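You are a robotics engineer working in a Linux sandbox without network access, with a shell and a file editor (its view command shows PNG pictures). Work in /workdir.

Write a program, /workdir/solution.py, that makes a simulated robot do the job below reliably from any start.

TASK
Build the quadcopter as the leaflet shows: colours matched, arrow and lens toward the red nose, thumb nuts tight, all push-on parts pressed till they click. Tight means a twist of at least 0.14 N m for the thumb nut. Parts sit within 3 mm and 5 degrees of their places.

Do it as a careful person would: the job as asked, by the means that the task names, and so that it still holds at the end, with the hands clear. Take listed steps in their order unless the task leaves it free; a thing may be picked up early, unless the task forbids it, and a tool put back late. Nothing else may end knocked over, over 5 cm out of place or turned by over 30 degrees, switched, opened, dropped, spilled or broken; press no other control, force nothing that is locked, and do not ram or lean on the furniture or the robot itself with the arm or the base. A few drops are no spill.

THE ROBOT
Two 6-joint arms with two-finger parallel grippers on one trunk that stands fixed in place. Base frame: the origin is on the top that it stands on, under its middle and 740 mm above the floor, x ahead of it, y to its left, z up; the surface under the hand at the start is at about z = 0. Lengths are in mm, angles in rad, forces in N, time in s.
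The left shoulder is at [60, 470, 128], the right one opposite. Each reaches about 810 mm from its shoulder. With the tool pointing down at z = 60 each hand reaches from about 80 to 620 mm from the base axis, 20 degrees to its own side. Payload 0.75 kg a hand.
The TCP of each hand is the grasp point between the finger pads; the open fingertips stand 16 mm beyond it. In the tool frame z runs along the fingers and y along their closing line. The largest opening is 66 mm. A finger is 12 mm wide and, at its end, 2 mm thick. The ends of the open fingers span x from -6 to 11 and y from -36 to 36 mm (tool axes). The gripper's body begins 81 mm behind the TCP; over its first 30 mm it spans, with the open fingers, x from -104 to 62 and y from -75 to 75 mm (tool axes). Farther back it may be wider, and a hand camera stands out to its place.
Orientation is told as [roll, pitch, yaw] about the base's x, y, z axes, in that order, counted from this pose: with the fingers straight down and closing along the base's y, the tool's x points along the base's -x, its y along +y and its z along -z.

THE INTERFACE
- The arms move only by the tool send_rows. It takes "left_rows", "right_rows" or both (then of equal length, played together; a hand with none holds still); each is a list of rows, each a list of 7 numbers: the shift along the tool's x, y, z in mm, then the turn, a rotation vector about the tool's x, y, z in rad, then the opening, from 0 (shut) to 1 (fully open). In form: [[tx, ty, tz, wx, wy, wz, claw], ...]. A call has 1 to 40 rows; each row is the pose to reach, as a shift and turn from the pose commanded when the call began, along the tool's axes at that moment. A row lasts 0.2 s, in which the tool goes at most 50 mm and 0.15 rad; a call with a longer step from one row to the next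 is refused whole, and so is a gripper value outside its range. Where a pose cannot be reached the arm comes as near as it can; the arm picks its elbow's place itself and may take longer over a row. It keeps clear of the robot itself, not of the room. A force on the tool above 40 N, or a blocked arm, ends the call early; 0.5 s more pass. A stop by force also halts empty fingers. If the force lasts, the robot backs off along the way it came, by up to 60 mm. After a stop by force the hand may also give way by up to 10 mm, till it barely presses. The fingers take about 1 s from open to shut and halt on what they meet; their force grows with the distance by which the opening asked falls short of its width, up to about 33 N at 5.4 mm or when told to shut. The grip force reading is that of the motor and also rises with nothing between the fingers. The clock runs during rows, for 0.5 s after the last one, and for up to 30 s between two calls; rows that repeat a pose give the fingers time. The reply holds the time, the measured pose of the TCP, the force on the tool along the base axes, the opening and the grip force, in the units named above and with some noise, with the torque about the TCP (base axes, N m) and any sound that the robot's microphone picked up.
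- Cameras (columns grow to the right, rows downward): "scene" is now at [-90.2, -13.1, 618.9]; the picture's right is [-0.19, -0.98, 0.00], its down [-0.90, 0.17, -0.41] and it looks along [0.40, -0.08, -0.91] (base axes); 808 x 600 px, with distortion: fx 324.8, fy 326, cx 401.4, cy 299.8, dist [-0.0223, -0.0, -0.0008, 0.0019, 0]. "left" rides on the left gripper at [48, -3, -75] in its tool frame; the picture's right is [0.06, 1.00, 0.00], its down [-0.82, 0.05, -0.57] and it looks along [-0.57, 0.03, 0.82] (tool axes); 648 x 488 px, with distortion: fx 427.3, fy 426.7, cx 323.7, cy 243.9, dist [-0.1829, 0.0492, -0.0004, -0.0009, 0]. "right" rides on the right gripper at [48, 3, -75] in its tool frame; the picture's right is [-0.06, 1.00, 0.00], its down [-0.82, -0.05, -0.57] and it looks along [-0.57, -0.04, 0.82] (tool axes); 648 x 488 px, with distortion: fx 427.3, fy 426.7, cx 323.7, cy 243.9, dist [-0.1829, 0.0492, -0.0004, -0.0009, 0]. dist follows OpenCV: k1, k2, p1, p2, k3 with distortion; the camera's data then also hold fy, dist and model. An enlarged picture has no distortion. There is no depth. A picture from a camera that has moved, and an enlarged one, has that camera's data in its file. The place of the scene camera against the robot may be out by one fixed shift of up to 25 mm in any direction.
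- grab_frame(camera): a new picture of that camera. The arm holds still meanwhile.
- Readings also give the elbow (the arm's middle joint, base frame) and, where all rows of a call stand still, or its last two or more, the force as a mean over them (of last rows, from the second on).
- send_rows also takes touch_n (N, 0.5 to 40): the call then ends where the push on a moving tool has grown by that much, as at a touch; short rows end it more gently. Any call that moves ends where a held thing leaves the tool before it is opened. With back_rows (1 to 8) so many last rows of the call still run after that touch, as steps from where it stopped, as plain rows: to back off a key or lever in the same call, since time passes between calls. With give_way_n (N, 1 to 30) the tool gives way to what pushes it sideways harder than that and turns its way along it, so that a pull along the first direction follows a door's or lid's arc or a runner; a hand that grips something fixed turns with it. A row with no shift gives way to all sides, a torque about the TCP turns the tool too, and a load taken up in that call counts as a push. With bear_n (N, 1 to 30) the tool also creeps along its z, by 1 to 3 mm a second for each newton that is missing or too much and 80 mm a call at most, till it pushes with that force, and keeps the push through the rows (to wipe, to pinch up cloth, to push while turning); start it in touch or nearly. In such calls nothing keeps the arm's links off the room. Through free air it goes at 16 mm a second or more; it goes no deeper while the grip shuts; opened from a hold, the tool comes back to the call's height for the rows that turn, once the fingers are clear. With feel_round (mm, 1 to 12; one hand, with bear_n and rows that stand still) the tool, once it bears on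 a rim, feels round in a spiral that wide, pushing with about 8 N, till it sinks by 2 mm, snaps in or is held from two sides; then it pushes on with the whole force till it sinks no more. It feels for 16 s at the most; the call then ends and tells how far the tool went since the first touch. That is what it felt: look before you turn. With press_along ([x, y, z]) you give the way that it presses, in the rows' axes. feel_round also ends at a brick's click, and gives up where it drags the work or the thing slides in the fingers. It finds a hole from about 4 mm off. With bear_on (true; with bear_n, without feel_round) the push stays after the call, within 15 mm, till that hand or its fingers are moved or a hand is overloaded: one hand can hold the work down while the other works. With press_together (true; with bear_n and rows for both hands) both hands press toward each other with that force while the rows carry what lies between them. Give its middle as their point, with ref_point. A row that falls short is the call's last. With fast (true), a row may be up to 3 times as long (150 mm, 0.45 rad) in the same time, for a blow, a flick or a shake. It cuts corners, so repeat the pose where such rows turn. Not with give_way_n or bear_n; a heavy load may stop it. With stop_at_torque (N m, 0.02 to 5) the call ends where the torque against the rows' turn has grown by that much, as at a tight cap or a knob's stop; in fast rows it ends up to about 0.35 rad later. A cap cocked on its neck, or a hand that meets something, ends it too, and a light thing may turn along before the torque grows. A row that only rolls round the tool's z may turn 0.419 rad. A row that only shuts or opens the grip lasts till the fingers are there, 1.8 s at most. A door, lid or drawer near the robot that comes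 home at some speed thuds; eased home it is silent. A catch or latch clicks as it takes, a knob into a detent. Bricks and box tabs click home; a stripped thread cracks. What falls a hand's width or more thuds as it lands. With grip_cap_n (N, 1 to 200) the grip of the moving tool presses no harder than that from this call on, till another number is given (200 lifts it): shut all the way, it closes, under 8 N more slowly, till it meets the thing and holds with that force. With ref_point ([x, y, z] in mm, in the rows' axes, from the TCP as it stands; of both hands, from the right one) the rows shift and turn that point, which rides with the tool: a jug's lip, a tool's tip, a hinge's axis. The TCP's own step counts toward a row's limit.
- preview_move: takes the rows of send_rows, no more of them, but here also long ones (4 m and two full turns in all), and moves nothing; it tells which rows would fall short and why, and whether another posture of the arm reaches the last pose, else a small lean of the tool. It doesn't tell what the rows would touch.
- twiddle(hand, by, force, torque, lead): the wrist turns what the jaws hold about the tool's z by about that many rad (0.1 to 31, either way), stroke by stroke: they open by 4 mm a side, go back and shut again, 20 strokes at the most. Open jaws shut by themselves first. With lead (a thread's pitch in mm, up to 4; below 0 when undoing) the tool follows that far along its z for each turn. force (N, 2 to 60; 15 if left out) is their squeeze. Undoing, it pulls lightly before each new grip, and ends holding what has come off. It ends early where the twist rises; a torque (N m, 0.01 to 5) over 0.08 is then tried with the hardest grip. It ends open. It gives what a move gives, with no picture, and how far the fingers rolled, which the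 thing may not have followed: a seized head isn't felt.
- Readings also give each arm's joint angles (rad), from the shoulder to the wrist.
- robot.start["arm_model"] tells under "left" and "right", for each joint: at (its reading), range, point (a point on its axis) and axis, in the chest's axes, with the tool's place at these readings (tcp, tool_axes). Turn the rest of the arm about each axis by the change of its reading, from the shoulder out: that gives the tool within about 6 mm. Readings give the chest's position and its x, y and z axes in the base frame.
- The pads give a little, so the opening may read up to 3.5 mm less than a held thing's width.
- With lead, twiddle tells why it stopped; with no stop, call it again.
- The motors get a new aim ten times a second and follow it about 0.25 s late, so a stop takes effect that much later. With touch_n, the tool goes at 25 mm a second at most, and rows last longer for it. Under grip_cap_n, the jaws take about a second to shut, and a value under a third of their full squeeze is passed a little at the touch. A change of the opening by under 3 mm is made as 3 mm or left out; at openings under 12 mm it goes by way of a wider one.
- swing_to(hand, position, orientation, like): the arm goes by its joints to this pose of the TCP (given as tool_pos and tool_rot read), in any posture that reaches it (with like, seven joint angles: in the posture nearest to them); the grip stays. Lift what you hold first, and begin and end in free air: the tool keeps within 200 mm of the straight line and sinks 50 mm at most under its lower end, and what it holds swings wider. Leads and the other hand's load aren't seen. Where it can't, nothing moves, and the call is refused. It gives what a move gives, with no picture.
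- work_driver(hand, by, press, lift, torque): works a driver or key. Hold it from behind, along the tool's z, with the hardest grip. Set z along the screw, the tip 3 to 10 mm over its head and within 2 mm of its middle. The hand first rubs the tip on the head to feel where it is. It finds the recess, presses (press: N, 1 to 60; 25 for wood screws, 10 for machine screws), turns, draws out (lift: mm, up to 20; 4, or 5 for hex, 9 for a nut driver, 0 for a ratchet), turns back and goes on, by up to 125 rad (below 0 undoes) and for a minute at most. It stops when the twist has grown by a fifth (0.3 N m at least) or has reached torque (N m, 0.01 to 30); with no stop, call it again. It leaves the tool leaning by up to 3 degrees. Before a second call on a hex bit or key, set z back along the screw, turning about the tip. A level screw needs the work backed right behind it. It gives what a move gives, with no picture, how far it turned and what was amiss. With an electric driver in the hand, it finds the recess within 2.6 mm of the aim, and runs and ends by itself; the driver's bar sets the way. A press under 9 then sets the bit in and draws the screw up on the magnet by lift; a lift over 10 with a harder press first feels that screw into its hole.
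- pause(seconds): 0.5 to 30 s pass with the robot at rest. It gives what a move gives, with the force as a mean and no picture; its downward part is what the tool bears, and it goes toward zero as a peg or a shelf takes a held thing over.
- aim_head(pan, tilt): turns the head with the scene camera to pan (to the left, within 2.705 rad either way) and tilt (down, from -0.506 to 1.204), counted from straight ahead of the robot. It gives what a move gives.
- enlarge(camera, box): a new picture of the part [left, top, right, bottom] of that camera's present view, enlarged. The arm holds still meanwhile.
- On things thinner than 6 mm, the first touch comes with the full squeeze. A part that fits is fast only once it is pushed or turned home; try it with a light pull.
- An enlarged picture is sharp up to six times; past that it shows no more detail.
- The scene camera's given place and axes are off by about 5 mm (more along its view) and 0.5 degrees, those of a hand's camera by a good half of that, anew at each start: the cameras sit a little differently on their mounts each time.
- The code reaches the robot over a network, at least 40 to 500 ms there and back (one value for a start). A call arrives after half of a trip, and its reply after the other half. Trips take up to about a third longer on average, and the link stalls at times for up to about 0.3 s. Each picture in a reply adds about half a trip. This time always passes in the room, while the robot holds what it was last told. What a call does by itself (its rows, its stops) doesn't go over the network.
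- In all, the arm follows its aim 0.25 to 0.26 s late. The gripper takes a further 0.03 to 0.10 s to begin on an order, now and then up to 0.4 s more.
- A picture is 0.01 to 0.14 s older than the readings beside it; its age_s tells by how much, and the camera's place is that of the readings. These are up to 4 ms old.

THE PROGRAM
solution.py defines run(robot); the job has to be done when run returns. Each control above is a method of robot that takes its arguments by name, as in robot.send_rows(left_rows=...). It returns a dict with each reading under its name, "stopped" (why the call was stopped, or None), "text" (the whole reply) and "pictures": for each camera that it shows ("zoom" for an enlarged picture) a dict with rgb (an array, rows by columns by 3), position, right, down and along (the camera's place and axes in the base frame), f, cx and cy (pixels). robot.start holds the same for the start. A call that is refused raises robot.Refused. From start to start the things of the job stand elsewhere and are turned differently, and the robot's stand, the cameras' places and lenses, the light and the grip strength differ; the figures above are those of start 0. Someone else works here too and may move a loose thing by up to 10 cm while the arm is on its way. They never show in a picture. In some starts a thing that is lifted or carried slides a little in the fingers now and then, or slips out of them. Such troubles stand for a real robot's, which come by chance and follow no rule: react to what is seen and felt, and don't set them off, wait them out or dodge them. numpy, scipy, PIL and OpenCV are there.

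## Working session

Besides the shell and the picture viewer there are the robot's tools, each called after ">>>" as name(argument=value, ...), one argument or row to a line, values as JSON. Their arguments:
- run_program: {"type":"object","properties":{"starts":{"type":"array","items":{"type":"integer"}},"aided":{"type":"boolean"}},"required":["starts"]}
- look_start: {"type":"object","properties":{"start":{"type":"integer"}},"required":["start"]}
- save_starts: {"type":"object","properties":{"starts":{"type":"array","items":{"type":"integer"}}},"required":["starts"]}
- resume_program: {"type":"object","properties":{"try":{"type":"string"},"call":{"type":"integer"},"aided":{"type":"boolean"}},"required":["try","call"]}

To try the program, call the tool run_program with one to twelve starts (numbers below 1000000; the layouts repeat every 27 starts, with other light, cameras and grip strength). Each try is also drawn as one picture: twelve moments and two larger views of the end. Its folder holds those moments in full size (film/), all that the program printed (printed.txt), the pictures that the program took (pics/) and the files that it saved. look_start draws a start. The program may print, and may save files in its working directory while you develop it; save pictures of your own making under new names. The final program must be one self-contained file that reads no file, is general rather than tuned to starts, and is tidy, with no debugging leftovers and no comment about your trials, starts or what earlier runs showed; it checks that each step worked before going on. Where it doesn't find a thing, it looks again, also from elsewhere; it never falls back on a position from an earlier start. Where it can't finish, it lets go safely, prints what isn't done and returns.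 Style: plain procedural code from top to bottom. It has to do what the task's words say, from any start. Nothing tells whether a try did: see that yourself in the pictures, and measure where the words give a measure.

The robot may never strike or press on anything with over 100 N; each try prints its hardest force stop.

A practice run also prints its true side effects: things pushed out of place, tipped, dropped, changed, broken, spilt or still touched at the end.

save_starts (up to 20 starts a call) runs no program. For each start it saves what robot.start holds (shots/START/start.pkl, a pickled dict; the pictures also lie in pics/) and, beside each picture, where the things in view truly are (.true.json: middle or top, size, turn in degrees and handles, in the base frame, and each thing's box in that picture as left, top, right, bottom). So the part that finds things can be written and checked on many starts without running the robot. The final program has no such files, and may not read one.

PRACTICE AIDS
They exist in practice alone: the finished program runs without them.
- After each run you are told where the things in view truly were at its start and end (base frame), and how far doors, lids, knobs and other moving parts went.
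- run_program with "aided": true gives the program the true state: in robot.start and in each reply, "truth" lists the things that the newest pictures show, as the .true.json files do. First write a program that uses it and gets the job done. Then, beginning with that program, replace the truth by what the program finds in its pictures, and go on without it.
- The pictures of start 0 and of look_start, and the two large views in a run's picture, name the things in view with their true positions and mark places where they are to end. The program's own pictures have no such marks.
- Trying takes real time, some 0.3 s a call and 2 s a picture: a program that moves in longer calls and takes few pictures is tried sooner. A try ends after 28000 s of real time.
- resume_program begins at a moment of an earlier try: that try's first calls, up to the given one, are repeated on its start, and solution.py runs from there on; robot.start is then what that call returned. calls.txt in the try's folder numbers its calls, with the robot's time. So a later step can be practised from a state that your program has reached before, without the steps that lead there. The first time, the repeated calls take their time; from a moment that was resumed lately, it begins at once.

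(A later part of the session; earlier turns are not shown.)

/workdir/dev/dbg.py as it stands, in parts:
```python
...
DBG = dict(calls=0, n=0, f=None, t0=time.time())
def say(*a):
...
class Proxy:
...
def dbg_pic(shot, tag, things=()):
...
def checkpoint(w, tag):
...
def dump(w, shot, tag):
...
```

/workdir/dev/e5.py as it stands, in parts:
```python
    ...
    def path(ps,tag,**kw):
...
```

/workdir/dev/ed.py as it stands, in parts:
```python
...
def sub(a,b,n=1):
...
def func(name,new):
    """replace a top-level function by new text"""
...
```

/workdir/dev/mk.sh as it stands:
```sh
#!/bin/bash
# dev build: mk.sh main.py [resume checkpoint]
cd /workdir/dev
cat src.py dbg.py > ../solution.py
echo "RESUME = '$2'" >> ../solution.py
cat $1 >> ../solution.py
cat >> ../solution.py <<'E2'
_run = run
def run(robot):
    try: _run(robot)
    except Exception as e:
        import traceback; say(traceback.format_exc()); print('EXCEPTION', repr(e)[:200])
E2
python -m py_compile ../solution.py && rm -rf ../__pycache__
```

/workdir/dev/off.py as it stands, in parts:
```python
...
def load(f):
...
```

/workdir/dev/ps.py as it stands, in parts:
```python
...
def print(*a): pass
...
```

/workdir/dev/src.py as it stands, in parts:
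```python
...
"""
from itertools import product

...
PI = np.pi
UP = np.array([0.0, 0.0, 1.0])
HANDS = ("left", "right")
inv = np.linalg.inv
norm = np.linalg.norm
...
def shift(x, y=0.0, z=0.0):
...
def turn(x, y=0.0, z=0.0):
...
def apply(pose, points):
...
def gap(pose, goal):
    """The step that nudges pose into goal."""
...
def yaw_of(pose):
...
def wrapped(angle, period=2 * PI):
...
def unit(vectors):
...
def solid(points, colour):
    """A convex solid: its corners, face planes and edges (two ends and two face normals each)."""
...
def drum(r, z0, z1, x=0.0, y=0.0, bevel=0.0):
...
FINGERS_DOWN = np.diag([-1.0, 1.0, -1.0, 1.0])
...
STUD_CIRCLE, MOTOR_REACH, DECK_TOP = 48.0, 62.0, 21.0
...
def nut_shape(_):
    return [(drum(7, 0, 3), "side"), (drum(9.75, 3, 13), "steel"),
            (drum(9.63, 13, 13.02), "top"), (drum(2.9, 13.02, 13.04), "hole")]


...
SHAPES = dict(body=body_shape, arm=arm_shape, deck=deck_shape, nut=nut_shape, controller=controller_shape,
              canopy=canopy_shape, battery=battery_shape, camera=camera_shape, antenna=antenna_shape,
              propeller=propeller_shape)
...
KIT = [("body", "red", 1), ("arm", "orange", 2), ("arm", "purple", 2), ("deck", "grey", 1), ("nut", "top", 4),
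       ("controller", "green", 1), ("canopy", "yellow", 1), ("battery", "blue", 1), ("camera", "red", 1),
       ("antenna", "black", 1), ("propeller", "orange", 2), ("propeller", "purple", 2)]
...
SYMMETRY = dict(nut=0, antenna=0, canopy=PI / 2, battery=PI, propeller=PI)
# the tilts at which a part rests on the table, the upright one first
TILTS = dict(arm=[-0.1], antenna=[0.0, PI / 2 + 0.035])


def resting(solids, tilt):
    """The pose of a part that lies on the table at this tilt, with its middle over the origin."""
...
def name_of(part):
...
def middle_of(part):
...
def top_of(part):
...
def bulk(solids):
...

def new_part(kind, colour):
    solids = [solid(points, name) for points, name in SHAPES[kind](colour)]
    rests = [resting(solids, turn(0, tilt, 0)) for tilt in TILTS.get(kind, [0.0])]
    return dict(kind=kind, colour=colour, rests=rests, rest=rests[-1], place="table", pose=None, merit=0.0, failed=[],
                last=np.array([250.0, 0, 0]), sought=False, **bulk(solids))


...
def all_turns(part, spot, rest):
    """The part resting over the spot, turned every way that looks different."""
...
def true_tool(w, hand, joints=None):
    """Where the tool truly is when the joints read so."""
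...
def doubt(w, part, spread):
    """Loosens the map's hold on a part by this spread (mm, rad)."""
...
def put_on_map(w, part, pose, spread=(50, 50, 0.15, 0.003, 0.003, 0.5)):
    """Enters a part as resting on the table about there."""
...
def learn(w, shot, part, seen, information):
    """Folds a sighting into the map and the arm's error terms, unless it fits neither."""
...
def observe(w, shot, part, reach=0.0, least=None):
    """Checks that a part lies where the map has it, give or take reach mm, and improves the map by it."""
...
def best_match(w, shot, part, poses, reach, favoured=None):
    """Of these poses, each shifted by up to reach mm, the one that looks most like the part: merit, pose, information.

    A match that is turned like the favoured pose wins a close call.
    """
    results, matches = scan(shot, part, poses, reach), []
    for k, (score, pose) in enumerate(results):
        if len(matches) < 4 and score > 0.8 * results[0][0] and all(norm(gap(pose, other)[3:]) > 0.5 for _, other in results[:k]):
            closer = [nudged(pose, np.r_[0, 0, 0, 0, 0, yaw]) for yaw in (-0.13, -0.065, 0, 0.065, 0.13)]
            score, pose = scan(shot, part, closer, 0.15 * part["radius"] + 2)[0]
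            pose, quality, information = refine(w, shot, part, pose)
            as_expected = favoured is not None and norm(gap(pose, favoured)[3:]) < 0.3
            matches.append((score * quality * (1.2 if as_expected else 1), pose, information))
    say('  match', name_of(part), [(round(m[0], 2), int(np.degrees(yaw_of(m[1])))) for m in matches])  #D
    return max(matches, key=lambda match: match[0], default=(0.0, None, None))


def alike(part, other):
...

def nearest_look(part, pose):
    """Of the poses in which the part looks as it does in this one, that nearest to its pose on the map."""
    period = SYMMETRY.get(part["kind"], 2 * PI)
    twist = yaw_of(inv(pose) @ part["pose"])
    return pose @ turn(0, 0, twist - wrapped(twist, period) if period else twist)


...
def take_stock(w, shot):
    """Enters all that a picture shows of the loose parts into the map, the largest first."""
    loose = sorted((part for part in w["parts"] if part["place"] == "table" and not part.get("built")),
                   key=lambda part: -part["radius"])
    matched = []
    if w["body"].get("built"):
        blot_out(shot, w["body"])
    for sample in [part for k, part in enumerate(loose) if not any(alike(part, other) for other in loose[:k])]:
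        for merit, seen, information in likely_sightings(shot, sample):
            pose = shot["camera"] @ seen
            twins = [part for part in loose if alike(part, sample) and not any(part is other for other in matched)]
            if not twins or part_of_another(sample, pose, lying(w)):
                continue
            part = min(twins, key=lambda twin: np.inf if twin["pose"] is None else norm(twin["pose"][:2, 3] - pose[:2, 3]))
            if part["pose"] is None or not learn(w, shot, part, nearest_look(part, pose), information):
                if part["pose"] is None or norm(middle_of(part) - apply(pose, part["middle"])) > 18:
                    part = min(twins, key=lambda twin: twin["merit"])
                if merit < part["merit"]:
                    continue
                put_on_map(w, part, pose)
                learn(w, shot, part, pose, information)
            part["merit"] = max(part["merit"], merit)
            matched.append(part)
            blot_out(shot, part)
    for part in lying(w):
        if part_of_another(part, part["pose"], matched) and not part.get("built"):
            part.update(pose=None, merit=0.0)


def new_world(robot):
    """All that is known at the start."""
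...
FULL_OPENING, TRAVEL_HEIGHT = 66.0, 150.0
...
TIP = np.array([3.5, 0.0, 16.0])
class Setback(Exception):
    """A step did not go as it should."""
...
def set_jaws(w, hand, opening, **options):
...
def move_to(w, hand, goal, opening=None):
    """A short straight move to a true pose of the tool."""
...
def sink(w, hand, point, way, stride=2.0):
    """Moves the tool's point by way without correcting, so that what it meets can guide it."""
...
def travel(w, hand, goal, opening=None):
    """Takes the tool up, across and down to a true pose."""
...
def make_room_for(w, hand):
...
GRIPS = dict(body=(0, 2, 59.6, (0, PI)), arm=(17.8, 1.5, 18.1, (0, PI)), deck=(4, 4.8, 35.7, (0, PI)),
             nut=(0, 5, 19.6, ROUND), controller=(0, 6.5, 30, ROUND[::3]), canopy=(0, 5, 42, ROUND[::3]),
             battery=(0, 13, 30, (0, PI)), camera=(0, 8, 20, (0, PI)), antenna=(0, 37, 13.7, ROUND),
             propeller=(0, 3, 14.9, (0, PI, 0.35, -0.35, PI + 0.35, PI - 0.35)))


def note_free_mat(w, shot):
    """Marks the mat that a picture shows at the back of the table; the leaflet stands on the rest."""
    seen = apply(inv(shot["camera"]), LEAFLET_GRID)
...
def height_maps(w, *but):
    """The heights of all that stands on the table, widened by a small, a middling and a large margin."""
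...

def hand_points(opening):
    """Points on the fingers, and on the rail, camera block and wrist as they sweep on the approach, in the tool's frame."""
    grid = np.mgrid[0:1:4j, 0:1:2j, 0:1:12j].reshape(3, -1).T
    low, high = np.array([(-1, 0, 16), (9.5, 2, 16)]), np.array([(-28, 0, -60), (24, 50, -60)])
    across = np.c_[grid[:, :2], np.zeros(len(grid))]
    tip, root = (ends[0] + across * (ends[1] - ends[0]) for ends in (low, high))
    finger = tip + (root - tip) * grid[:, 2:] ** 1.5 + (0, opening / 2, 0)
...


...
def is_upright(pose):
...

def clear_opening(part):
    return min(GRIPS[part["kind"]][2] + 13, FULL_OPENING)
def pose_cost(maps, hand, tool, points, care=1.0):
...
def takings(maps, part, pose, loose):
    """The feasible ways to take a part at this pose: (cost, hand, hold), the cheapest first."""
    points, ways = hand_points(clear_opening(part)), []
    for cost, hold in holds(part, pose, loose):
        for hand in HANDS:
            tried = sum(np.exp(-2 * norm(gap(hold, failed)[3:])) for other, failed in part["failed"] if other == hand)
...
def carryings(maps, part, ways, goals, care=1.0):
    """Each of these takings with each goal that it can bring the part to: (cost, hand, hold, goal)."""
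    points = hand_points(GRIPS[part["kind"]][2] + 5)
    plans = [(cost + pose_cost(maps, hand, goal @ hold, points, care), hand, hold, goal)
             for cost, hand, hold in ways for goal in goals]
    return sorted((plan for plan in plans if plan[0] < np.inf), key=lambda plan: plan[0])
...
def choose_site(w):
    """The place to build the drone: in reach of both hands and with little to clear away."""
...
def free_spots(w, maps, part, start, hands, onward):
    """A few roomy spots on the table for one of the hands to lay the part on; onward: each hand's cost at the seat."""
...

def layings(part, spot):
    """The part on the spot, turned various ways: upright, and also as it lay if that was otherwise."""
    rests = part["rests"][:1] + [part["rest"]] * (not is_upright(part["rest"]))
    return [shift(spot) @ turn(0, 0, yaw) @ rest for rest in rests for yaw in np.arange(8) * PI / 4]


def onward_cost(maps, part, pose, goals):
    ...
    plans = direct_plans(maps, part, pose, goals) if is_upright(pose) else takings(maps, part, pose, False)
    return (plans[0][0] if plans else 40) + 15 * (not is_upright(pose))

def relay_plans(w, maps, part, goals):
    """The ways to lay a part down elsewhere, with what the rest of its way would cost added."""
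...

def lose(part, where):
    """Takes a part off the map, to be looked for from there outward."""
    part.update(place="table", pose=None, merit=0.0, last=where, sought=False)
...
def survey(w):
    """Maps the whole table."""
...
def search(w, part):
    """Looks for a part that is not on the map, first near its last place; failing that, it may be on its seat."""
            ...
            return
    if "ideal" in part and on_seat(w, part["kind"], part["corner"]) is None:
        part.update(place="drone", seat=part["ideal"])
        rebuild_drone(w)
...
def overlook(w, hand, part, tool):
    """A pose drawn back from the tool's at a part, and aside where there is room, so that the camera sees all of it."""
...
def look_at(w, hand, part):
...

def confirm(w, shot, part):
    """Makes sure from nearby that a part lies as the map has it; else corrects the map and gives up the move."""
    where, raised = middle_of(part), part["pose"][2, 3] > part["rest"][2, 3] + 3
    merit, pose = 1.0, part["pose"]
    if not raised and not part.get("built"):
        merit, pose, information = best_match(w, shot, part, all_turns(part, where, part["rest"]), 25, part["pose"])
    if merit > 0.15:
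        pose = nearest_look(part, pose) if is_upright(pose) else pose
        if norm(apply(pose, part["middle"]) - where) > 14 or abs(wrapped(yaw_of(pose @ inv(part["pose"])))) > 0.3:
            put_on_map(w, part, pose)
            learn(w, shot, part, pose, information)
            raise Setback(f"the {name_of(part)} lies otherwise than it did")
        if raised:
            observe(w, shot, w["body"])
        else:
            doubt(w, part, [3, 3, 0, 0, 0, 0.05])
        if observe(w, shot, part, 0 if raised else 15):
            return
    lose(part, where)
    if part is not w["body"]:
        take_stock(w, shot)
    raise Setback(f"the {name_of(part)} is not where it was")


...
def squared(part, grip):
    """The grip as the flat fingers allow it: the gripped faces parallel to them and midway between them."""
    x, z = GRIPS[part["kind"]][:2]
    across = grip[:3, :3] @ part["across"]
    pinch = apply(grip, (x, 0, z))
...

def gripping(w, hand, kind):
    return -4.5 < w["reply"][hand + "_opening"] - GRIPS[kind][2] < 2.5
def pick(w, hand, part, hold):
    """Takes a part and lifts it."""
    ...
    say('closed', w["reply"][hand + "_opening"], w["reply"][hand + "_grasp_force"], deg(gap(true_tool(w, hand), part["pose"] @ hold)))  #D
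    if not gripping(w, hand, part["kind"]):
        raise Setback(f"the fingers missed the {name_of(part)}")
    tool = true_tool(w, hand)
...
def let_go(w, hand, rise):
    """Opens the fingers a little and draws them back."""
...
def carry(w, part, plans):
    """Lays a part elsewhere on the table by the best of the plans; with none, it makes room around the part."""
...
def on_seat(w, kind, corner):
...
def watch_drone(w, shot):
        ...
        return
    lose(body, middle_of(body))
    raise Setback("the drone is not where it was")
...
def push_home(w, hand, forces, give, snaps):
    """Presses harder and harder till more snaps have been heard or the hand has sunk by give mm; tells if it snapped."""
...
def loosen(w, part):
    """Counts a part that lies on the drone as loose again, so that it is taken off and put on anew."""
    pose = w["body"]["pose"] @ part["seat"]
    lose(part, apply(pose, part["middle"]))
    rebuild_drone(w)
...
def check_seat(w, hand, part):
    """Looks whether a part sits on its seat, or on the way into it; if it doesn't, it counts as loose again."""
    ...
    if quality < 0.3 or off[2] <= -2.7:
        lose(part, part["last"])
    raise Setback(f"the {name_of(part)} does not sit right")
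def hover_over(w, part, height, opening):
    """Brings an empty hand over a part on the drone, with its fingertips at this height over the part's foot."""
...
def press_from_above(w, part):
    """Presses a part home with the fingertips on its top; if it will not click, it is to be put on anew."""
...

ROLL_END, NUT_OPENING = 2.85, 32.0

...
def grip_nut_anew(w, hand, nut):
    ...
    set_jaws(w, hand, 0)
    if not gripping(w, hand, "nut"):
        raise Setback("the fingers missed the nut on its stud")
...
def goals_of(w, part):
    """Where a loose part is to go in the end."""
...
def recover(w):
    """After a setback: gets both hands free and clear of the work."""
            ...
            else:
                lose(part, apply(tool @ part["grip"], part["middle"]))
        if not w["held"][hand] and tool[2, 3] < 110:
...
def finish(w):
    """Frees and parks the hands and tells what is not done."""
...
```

```bash
cd /workdir/dev; cp src.py old/src049b.py; cat > e10.py <<'EOF'
from ed import *
sub('''# the tilts at which a part rests on the table, the upright one first
TILTS = dict(arm=[-0.1], antenna=[0.0, PI / 2 + 0.035])
''','''# the directions in a part's frame that may point down as it rests on the table: as laid out, and after a fall
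LAID_OUT = dict(arm=[(-0.1, 0, -1)], antenna=[(0, 0, -1), (1, 0, 0.035)])
TIPPED = dict(arm=[(-0.07, 1, 0.07), (-0.07, -1, 0.07)], nut=[(1, 0, 0), (0, 0, 1)], propeller=[(0, 1, 0.08)],
              camera=[(-1, 0, 0), (0, 1, 0), (0, -1, 0), (0, 0, 1), (0.65, 0, -0.76)])
''')
func('resting','''def resting(solids, down):
    """The pose of a part that lies on the table with this direction down and its middle over the origin."""
    x, y, z = unit(np.array(down, float))
    tilt = turn(np.arccos(-z) * unit(np.array([-y, x + 1e-6, 0])))
    points = apply(tilt, np.vstack([s["points"] for s in solids]))
    return shift(-(points.min(0) + points.max(0)) * (0.5, 0.5, 0) - UP * points[:, 2].min()) @ tilt
''')
func('new_part','''def new_part(kind, colour):
    solids = [solid(points, name) for points, name in SHAPES[kind](colour)]
    rests = [resting(solids, down) for down in LAID_OUT.get(kind, [-UP])]
    return dict(kind=kind, colour=colour, rests=rests, rest=rests[-1], place="table", pose=None, merit=0.0, failed=[],
                last=np.array([250.0, 0, 0]), sought=False, **bulk(solids))
''')
sub('''    return [(drum(7, 0, 3), "side"), (drum(9.75, 3, 13), "steel"),
''','''    return [(drum(7, 0.04, 3), "side"), (drum(9.75, 3, 13), "steel"), (drum(2.9, 0, 0.04), "hole"),
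''')
func('lose','''def lose(w, part, where):
    """Takes a part off the map, to be looked for from there outward."""
    part.update(place="table", pose=None, merit=0.0, last=where, sought=False)
    expect_tipping(w, part)
''')
sub('''def lose(w, part, where):''','''def expect_tipping(w, part):
    """From now on this part and its like are also looked for as they may lie after a fall."""
    downs = LAID_OUT.get(part["kind"], [-UP]) + TIPPED.get(part["kind"], [])
    for twin in w["parts"]:
        if alike(twin, part):
            twin["rests"] = [resting(twin["solids"], down) for down in downs]


def lose(w, part, where):''')
s=open('src.py').read()
for a,b in (('    lose(part, where)\n','    lose(w, part, where)\n'),('lose(body, middle_of(body))','lose(w, body, middle_of(body))'),('lose(part, apply(pose, part["middle"]))','lose(w, part, apply(pose, part["middle"]))'),('lose(part, part["last"])','lose(w, part, part["last"])'),('lose(part, apply(tool @ part["grip"], part["middle"]))','lose(w, part, apply(tool @ part["grip"], part["middle"]))')):
    sub(a,b)
sub('''    if "ideal" in part and on_seat(w, part["kind"], part["corner"]) is None:
''','''    expect_tipping(w, part)
    if "ideal" in part and on_seat(w, part["kind"], part["corner"]) is None:
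''')
func('confirm','''def confirm(w, shot, part):
    """Makes sure from nearby that a part lies as the map has it; else corrects the map and gives up the move."""
    where, raised = middle_of(part), part["pose"][2, 3] > part["rest"][2, 3] + 3
    merit, pose = 1.0, part["pose"]
    if not raised and not part.get("built"):
        merit, pose, information = max((best_match(w, shot, part, all_turns(part, where, rest), 25, part["pose"])
                                        for rest in part["rests"]), key=lambda match: match[0])
    if merit > 0.15:
        if norm(apply(pose, part["middle"]) - where) > 14 or not turned_alike(part, pose, part["pose"]):
            put_on_map(w, part, pose)
            learn(w, shot, part, pose, information)
            raise Setback(f"the {name_of(part)} lies otherwise than it did")
        if raised:
            observe(w, shot, w["body"])
        else:
            doubt(w, part, [3, 3, 0, 0, 0, 0.05])
        if observe(w, shot, part, 0 if raised else 15):
            return
    lose(w, part, where)
    if part is not w["body"]:
        take_stock(w, shot)
    raise Setback(f"the {name_of(part)} is not where it was")
''')
sub('''            as_expected = favoured is not None and norm(gap(pose, favoured)[3:]) < 0.3
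''','''            as_expected = favoured is not None and turned_alike(part, pose, favoured)
''')
func('nearest_look','''def nearest_look(part, pose, near):
    """Of the poses in which the part looks as it does in this one, that nearest to the other."""
    period = SYMMETRY.get(part["kind"], 2 * PI)
    twist = yaw_of(inv(pose) @ near)
    return pose @ turn(0, 0, twist - wrapped(twist, period) if period else twist)


def turned_alike(part, pose, other):
    return norm(gap(nearest_look(part, pose, other), other)[3:]) < 0.3
''')
sub('nearest_look(part, pose), information)','nearest_look(part, pose, part["pose"]), information)')
sub('''             propeller=(0, 3, 14.9, (0, PI, 0.35, -0.35, PI + 0.35, PI - 0.35)))
''','''             propeller=(0, 3, 14.9, (0, PI, 0.35, -0.35, PI + 0.35, PI - 0.35)))
# where a tipped part is pinched (x, z, width) to turn it upright, with the fingers closing along its x or its y
ENDWISE = dict(arm=(MOTOR_REACH, 21, 25.9), propeller=(0, 13.5, 14.9), camera=(4.6, 14, 29.2))
SIDEWAYS = dict(nut=(0, 8, 19.6), antenna=(0, 41, 13.7), camera=(0, 11, 20))
''')
func('holds','''def is_endwise(part, hold):
    return part["kind"] in ENDWISE and abs(hold[0, 1]) > 0.8


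def pinch_of(part, hold):
    """Where this hold pinches the part (x, z), and how wide the part is there."""
    return (ENDWISE if is_endwise(part, hold) else GRIPS)[part["kind"]][:3]


def turning_holds(part, pose, loose):
    """The ways to take a tipped part, leaning so that the opposite lean turns it toward upright; loose ones needn't."""
    down, found = -pose[2, :3], []
    cants = (0, 0.14, -0.14, 0.28, -0.28) if loose and part["kind"] not in ("camera", "propeller") else (0,)
    for pinches, axis in ((ENDWISE, np.eye(3)[0]), (SIDEWAYS, np.eye(3)[1])):
        if part["kind"] not in pinches or abs(down @ axis) > 0.3:
            continue
        x, z, _ = pinches[part["kind"]]
        plumb = np.eye(4)
        plumb[:3, :3] = np.c_[unit(np.cross(axis, down)), axis, unit(down - axis * (down @ axis))]
        for lean, side, yaw, cant in product((0.79, 0.92, 0.66, 0.3, 0.02), (1, -1), (0, PI), cants):
            hold = shift(x, 0, z) @ turn(0, 0, cant) @ plumb @ turn(0, side * lean, 0) @ turn(0, 0, yaw) @ shift(2 * UP - TIP)
            if lean > 0.6 and hold[2, 2] < down[2] - 0.15:
                found.append((abs(lean - 0.79) + 10 * abs(cant), hold))
            elif loose and (lean > 0.1 or side > 0):
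                found.append((1 + 2 * lean + 10 * abs(cant), hold))
    return found


def holds(part, pose, loose):
    """The ways to take a part: (cost, the tool's pose in the part's frame); loose ones do for carrying only."""
    if not is_upright(pose):
        return turning_holds(part, pose, loose)
    x, z, width, yaws = GRIPS[part["kind"]]
    cants, found = (0, 0.14, -0.14, 0.28, -0.28) if loose else (0,), []
    leans = (0, 0.17, -0.17, 0.35, -0.35, 0.55, -0.55)[:7 if loose else 1 if part["kind"] == "nut" else 5]
    for yaw, lean, cant in product(yaws, leans, cants):
        rise = 5 * abs(lean) + (width / 2 + 8) * abs(cant)
        height = max(z, 1.5 + rise) if loose else z + rise
        cost = 12 * lean ** 2 + 2 * abs(lean) + 25 * abs(cant) + (part["kind"] == "propeller") * abs(np.sin(yaw))
        if height + (width / 2) * abs(cant) < min(top_of(part), 9 if part["kind"] in ("arm", "deck", "body") else 99) - 1:
            found.append((cost, shift(x, 0, height) @ turn(0, 0, yaw) @ turn(cant, lean, 0) @ FINGERS_DOWN @ shift(-TIP)))
    return found
''')
func('clear_opening','''def clear_opening(part, hold):
    return min(pinch_of(part, hold)[2] + 13, FULL_OPENING)
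''')
sub('''    points, ways = hand_points(clear_opening(part)), []
    for cost, hold in holds(part, pose, loose):
''','''    ways = []
    for cost, hold in holds(part, pose, loose):
        points = hand_points(clear_opening(part, hold))
''')
sub('''    points = hand_points(GRIPS[part["kind"]][2] + 5)
    plans = [(cost + pose_cost(maps, hand, goal @ hold, points, care), hand, hold, goal)
''','''    plans = [(cost + pose_cost(maps, hand, goal @ hold, hand_points(pinch_of(part, hold)[2] + 5), care), hand, hold, goal)
''')
sub('def hand_points(opening):','@cache\ndef hand_points(opening):')
sub('from itertools import product','from functools import cache\nfrom itertools import product')
func('layings','''def layings(part, spot):
    """The part on the spot, turned various ways: resting as it did, or else more upright."""
    rests = [rest for rest in part["rests"] if rest[2, 2] > part["rest"][2, 2] + 0.15] + [part["rest"]]
    return [shift(spot) @ turn(0, 0, yaw) @ rest for rest in rests for yaw in np.arange(8) * PI / 4]
''')
sub('''+ 15 * (not is_upright(pose))''','''+ 15 * (not is_upright(pose)) + 15 * (pose[2, 2] < -0.5)''')
sub('''    x, z = GRIPS[part["kind"]][:2]
''','''    x, z, _ = pinch_of(part, inv(grip))
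''')
func('gripping','''def gripping(w, hand, width):
    return -4.5 < w["reply"][hand + "_opening"] - width < 2.5
''')
sub('''    if not gripping(w, hand, part["kind"]):
''','''    if not gripping(w, hand, pinch_of(part, hold)[2]):
        expect_tipping(w, part)
''')
s=open('src.py').read()
s=s.replace('gripping(w, hand, "nut")','gripping(w, hand, NUT_WIDTH)').replace('ROLL_END, NUT_OPENING = 2.85, 32.0','ROLL_END, NUT_WIDTH, NUT_OPENING = 2.85, GRIPS["nut"][2], 32.0')
open('src.py','w').write(s)
EOF
cat ed.py
```

```text
F='/workdir/dev/src.py'
def sub(a,b,n=1):
    s=open(F).read(); assert s.count(a)==n or (n==0 and a in s),(s.count(a),a); open(F,'w').write(s.replace(a,b))
def func(name,new):
    """replace a top-level function by new text"""
    import re
    s=open(F).read(); a=s.index('\ndef '+name+'(')+1; m=re.search(r'\n\n\n(?=\S)',s[a:]); b=a+m.start() if m else len(s)
    open(F,'w').write(s[:a]+new.strip('\n')+s[b:] if new.strip() else s[:a]+s[b+3:])
def show(*names):
    import re
    s=open(F).read()
    for name in names:
        a=s.index('\ndef '+name+'(')+1; m=re.search(r'\n\n\n(?=\S)',s[a:]); print(s[a:a+m.start()] if m else s[a:]); print()
if __name__=='__main__':
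    import sys; show(*sys.argv[1:])
```

```bash
cd /workdir/dev; cat >> e10.py <<'EOF'
sub('''if is_upright(part["pose"]) else 22
    move_to(w, hand, part["pose"] @ hold @ shift(0, 0, -clear - 14), clear_opening(part))''','''if is_upright(part["pose"]) else 25
    move_to(w, hand, part["pose"] @ hold @ shift(0, 0, -clear - 14), clear_opening(part, hold))''')
func('press_from_above','''def press_from_above(w, part):
    """Presses a part home with the fingertips on its top; if it will not click, it is to be put on anew."""
    part["presses"] += 1
    if part["presses"] <= 2:
        hand, snaps = hover_over(w, part, top_of(part) + 2.5, 5), w["snaps"]
        sink(w, hand, TIP, -4.5 * UP, 1.5)
        part["fast"] = push_home(w, hand, (6, 12, 17, 22, 26, 30), 7, snaps)
        let_go(w, hand, 45)
        check_seat(w, hand, part)
    if not part["fast"]:
        loosen(w, part)
        raise Setback(f"the {name_of(part)} does not click")
''')
sub('''ideal=inv(w["body"]["pose"]) @ goal, fast=False)''','''ideal=inv(w["body"]["pose"]) @ goal, fast=False, presses=0)''')
EOF
python e10.py && python - <<'EOF'
import sys; sys.path.insert(0,'/workdir/dev')
exec(open('/workdir/dev/src.py').read())
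np.set_printoptions(precision=2,suppress=True)
for kind,col,_ in KIT:
    p=new_part(kind,col); w=dict(parts=[p]); expect_tipping(w,p)
    for r in p['rests']:
        hs=holds(p,r,False)
        print(kind, 'down',-r[2,:3], 'mid z', round(apply(r,p['middle'])[2],1), len(hs), len(holds(p,r,True)), [np.round(np.degrees(np.arccos(-h[2,2]))) for _,h in hs[:6]])
EOF
cat ps.py; cat x21.py
```

```text
body down [-0. -0. -1.] mid z 14.4 10 14 [np.float64(0.0), np.float64(10.0), np.float64(10.0), np.float64(20.0), np.float64(20.0), np.float64(0.0)]
arm down [-0.1 -0.  -1. ] mid z 19.6 10 42 [np.float64(0.0), np.float64(10.0), np.float64(10.0), np.float64(20.0), np.float64(20.0), np.float64(0.0)]
arm down [-0.07  1.    0.07] mid z 11.8 6 90 [np.float64(49.0), np.float64(49.0), np.float64(41.0), np.float64(41.0), np.float64(56.0), np.float64(56.0)]
arm down [-0.07 -1.    0.07] mid z 11.8 6 90 [np.float64(49.0), np.float64(49.0), np.float64(41.0), np.float64(41.0), np.float64(56.0), np.float64(56.0)]
arm down [-0.1 -0.  -1. ] mid z 19.6 10 42 [np.float64(0.0), np.float64(10.0), np.float64(10.0), np.float64(20.0), np.float64(20.0), np.float64(0.0)]
arm down [-0.07  1.    0.07] mid z 11.8 6 90 [np.float64(49.0), np.float64(49.0), np.float64(41.0), np.float64(41.0), np.float64(56.0), np.float64(56.0)]
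arm down [-0.07 -1.    0.07] mid z 11.8 6 90 [np.float64(49.0), np.float64(49.0), np.float64(41.0), np.float64(41.0), np.float64(56.0), np.float64(56.0)]
deck down [-0. -0. -1.] mid z 7.0 10 18 [np.float64(0.0), np.float64(10.0), np.float64(10.0), np.float64(20.0), np.float64(20.0), np.float64(0.0)]
nut down [-0. -0. -1.] mid z 6.5 12 420 [np.float64(0.0), np.float64(0.0), np.float64(0.0), np.float64(0.0), np.float64(0.0), np.float64(0.0)]
nut down [ 1. -0. -0.] mid z 9.8 6 90 [np.float64(45.0), np.float64(45.0), np.float64(37.0), np.float64(37.0), np.float64(52.0), np.float64(52.0)]
nut down [ 0. -0.  1.] mid z 6.5 12 90 [np.float64(135.0), np.float64(135.0), np.float64(135.0), np.float64(135.0), np.float64(127.0), np.float64(127.0)]
controller down [-0. -0. -1.] mid z 6.6 20 92 [np.float64(0.0), np.float64(10.0), np.float64(10.0), np.float64(20.0), np.float64(20.0), np.float64(0.0)]
canopy down [-0. -0. -1.] mid z 12.1 20 140 [np.float64(0.0), np.float64(10.0), np.float64(10.0), np.float64(20.0), np.float64(20.0), np.float64(0.0)]
battery down [-0. -0. -1.] mid z 13.0 10 70 [np.float64(0.0), np.float64(10.0), np.float64(10.0), np.float64(20.0), np.float64(20.0), np.float64(0.0)]
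camera down [-0. -0. -1.] mid z 11.0 10 70 [np.float64(0.0), np.float64(10.0), np.float64(10.0), np.float64(20.0), np.float64(20.0), np.float64(0.0)]
camera down [-1. -0. -0.] mid z 14.6 6 18 [np.float64(45.0), np.float64(45.0), np.float64(37.0), np.float64(37.0), np.float64(52.0), np.float64(52.0)]
camera down [ 0.  1. -0.] mid z 10.0 6 18 [np.float64(45.0), np.float64(45.0), np.float64(37.0), np.float64(37.0), np.float64(52.0), np.float64(52.0)]
camera down [ 0. -1. -0.] mid z 10.0 6 18 [np.float64(45.0), np.float64(45.0), np.float64(37.0), np.float64(37.0), np.float64(52.0), np.float64(52.0)]
camera down [ 0. -0.  1.] mid z 11.0 24 36 [np.float64(135.0), np.float64(135.0), np.float64(135.0), np.float64(135.0), np.float64(127.0), np.float64(127.0)]
camera down [ 0.65 -0.   -0.76] mid z 11.1 6 18 [np.float64(5.0), np.float64(5.0), np.float64(12.0), np.float64(12.0), np.float64(3.0), np.float64(3.0)]
antenna down [-0. -0. -1.] mid z 23.0 60 420 [np.float64(0.0), np.float64(10.0), np.float64(10.0), np.float64(20.0), np.float64(20.0), np.float64(0.0)]
antenna down [ 1.   -0.    0.03] mid z 7.6 6 90 [np.float64(47.0), np.float64(47.0), np.float64(39.0), np.float64(39.0), np.float64(54.0), np.float64(54.0)]
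propeller down [-0. -0. -1.] mid z 8.9 30 210 [np.float64(0.0), np.float64(10.0), np.float64(10.0), np.float64(20.0), np.float64(20.0), np.float64(0.0)]
propeller down [0.   1.   0.08] mid z 7.6 6 18 [np.float64(49.0), np.float64(49.0), np.float64(42.0), np.float64(42.0), np.float64(57.0), np.float64(57.0)]
propeller down [-0. -0. -1.] mid z 8.9 30 210 [np.float64(0.0), np.float64(10.0), np.float64(10.0), np.float64(20.0), np.float64(20.0), np.float64(0.0)]
propeller down [0.   1.   0.08] mid z 7.6 6 18 [np.float64(49.0), np.float64(49.0), np.float64(42.0), np.float64(42.0), np.float64(57.0), np.float64(57.0)]
# planning dry run: ps.py [n perturbed per layout]
import sys
exec(open('/workdir/dev/off.py').read())
LOG=[]
def say(*a): LOG.append(' '.join(str(np.round(x,1) if isinstance(x,(float,np.floating,np.ndarray)) else x) for x in a))
def checkpoint(*a): pass
def pick(w,hand,part,hold):
    part['failed'].append((hand,hold)); part['grip']=inv(hold); part.update(pose=None,place='hand')
def set_down(w,hand,part,goal):
    part.update(place='table',failed=[]); put_on_map(w,part,goal)
def put_on(w,kind,corner):
    hand,part=fetch(w,kind,corner); part.update(place='drone',seat=part['ideal'],fast=True); rebuild_drone(w)
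    if kind=='nut' and w['jig']: w['body']['pose']=w['body']['pose']@turn(0,0,np.random.uniform(-.15,0))@shift(*np.random.uniform(-4,4,2))
def recover(w): pass
def print(*a): pass
class R: Refused=KeyError
def work(job):
    f,seed=job; w=pickle.load(open(f,'rb')); w.update(robot=R,surveyed=True,jig=seed>0); LOG.clear(); np.random.seed(seed); t0=time.time()
    if seed:
        for part in w['parts']:
            for _ in range(30):
                old=part['pose']; c=shift(middle_of(part)*(1,1,0)); d=np.random.uniform(-1,1,2)*(70 if np.random.rand()<.15 else 10)
                part['pose']=shift(*d)@c@turn(0,0,np.random.uniform(-3,3) if part['kind']!='arm' else np.random.uniform(-.3,.3))@inv(c)@old
                m=height_maps(w,part); col,row=cells(np.vstack([apply(part['pose'],s['points']) for s in part['solids']])).T
                if not m[1][row,col].any() and min(norm(middle_of(part)[:2]-SHOULDER[h][:2]) for h in HANDS)<630 and middle_of(part)[0]>40: break
                part['pose']=old
    build(w)
    ok=all(is_done(w,*s) for s in STEPS)
    big=[l[6:60] for l in LOG if l.startswith('=====') and float([x for x in l.split() if x.replace('.','').isdigit() and '.' in x][0])>9]
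    return f"{f[7:-4]} s{seed} {'ok' if ok else 'FAIL'} carries {sum('= carry' in l for l in LOG)} t {time.time()-t0:.0f} {sorted(set(l for l in LOG if 'SETBACK' in l))} {big}"
if __name__=='__main__':
    from multiprocessing import Pool
    import builtins
    cv2.setNumThreads(1)
    jobs=[(f,s) for s in range(int(sys.argv[1]),int(sys.argv[2])) for f in sorted(glob.glob('/tmp/w_'+(sys.argv[3] if len(sys.argv)>3 else '')+'*.pkl'))]
    if len(jobs)==1: builtins.print(work(jobs[0])); builtins.print('\n'.join(LOG))
    else:
        for r in Pool(2).imap(work,jobs): builtins.print(r[:330],flush=True)
def run(robot):
    robot = Proxy(robot)
    w = restore(robot, RESUME)
    try: do_step(w, 'nut', 0)
    except Setback as e: say('SETBACK', e)
```

```bash
cd /workdir/dev; cat > x22.py <<'EOF'
def truth_near(p, r=70):
    return [(t['name'], np.round(t.get('middle', t.get('top')), 0).tolist(), t.get('turned', t.get('turn'))) for t in DBG.get('truth', []) if norm(np.array(t.get('middle', t.get('top')))[:2] - p[:2]) < r]
def run(robot):
    robot = Proxy(robot); w = new_world(robot); survey(w); w['site'] = choose_site(w)
    rng = np.random.default_rng(int(abs(robot.start['left_tool_pos'][0] * 10)))
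    for kind in ('arm', 'nut', 'propeller', 'camera', 'arm', 'nut'):
        try:
            cands = [(takings(height_maps(w, p), p, p['pose'], False), p) for p in w['parts'] if p['kind'] == kind and p['pose'] is not None and is_upright(p['pose'])]
            ways, part = min([c for c in cands if c[0]], key=lambda c: c[0][0][0] + rng.uniform(0, 2))
            _, hand, hold = ways[0]
            pick(w, hand, part, hold)
            tool = true_tool(w, hand); maps = height_maps(w)
            goals = []
            for spot in free_spots(w, maps, part, tool[:3, 3], [hand], dict.fromkeys(HANDS, 0)):
                for yaw in range(8):
                    for s in (1, -1):
                        tilt = turn(s * 0.85, 0, 0) if kind != 'camera' or rng.uniform() < .5 else turn(0, s * 0.85, 0)
                        g = shift(spot + rng.uniform(50, 75) * UP) @ turn(0, 0, yaw * PI / 4) @ tilt @ shift(-part['middle']) @ inv(part['grip'])
                        goals.append((pose_cost(maps, hand, g, hand_points(66)) + rng.uniform(0, 2), g))
            g = min(goals, key=lambda g: g[0])[1]
            travel(w, hand, g)
            set_jaws(w, hand, 66); w['robot'].pause(seconds=2)
            say('##### DROPPED', name_of(part), apply(g @ part['grip'], part['middle']))
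            checkpoint(w, 'setback')
        except Setback as e: say('SETBACK in drop', e)
        shaken = True
        for attempt in range(12):
            try:
                if shaken: recover(w); shaken = False
                for p in w['parts']:
                    if p['pose'] is None and (not p['sought'] or alike(p, part)): search(w, p)
                tipped = [p for p in w['parts'] if p['kind'] == kind and p['pose'] is not None and not is_upright(p['pose'])]
                if not tipped: break
                p = tipped[0]
                say('##### TIPPED', name_of(p), 'down', -p['pose'][2, :3], middle_of(p), truth_near(middle_of(p), 30))
                carry(w, p, relay_plans(w, height_maps(w, p), p, goals_of(w, p)))
            except (Setback, robot.Refused) as e:
                say('SETBACK', e); shaken = True
        if part['pose'] is not None:
            try:
                ways = takings(height_maps(w, part), part, part['pose'], True)
                _, hand, hold = ways[0]; make_room_for(w, hand)
                travel(w, hand, overlook(w, hand, part, part['pose'] @ hold), FULL_OPENING)
                shot = look_at(w, hand, part); dbg_pic(shot, 'end', [(part['solids'], part['pose'])]); dump(w, shot, 'end')
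                say('##### END', name_of(part), 'down', -part['pose'][2, :3], middle_of(part), truth_near(middle_of(part), 30))
            except (Setback, IndexError) as e: say('SETBACK at end', e)
        else: say('##### END lost', name_of(part))
    finish(w)
EOF
python - <<'EOF'
import json,glob
f=sorted(glob.glob('/workdir/shots/*/pics/*.true.json'))[0]; print(json.load(open(f))[:2] if isinstance(json.load(open(f)),list) else str(json.load(open(f)))[:600])
EOF
./mk.sh x22.py
```

```text
{'time_s': 0.0, 'things': [{'name': 'drone body', 'centre': [252.0, -108.0, 15.0], 'size': [95.0, 130.0, 29.0], 'yaw': -107.0, 'tilt': 0, 'foot_top_z': [0.0, 29.0], 'box': [46, -24, 227, 109]}, {'name': 'motor arm', 'centre': [131.0, 43.0, 19.0], 'size': [86.0, 28.0, 44.0], 'yaw': 54.0, 'tilt': 6, 'foot_top_z': [-8.0, 45.0]}, {'name': 'motor arm', 'centre': [169.0, 251.0, 19.0], 'size': [86.0, 28.0, 44.0], 'yaw': 90.0, 'tilt': 6, 'foot_top_z': [-8.0, 45.0]}, {'name': 'motor arm', 'centre': [221.0, 121.0, 19.0], 'size': [86.0, 28.0, 44.0], 'yaw': 78.0, 'tilt': 6, 'foot_top_z': [-8.0, 45.0], 'bo
```

```bash
cd /workdir/dev; python - <<'EOF'
s=open('x22.py').read()
s=s[s.index('def run'):]
s='''def truth_near(p, r=70):
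    return [(t['name'], t['centre'], 'tilt', t.get('tilt'), t['yaw']) for t in DBG.get('truth', []) if norm(np.array(t['centre'])[:2] - p[:2]) < r]
'''+s
open('x22.py','w').write(s)
EOF
./mk.sh x22.py
```

```text
(no output)
```

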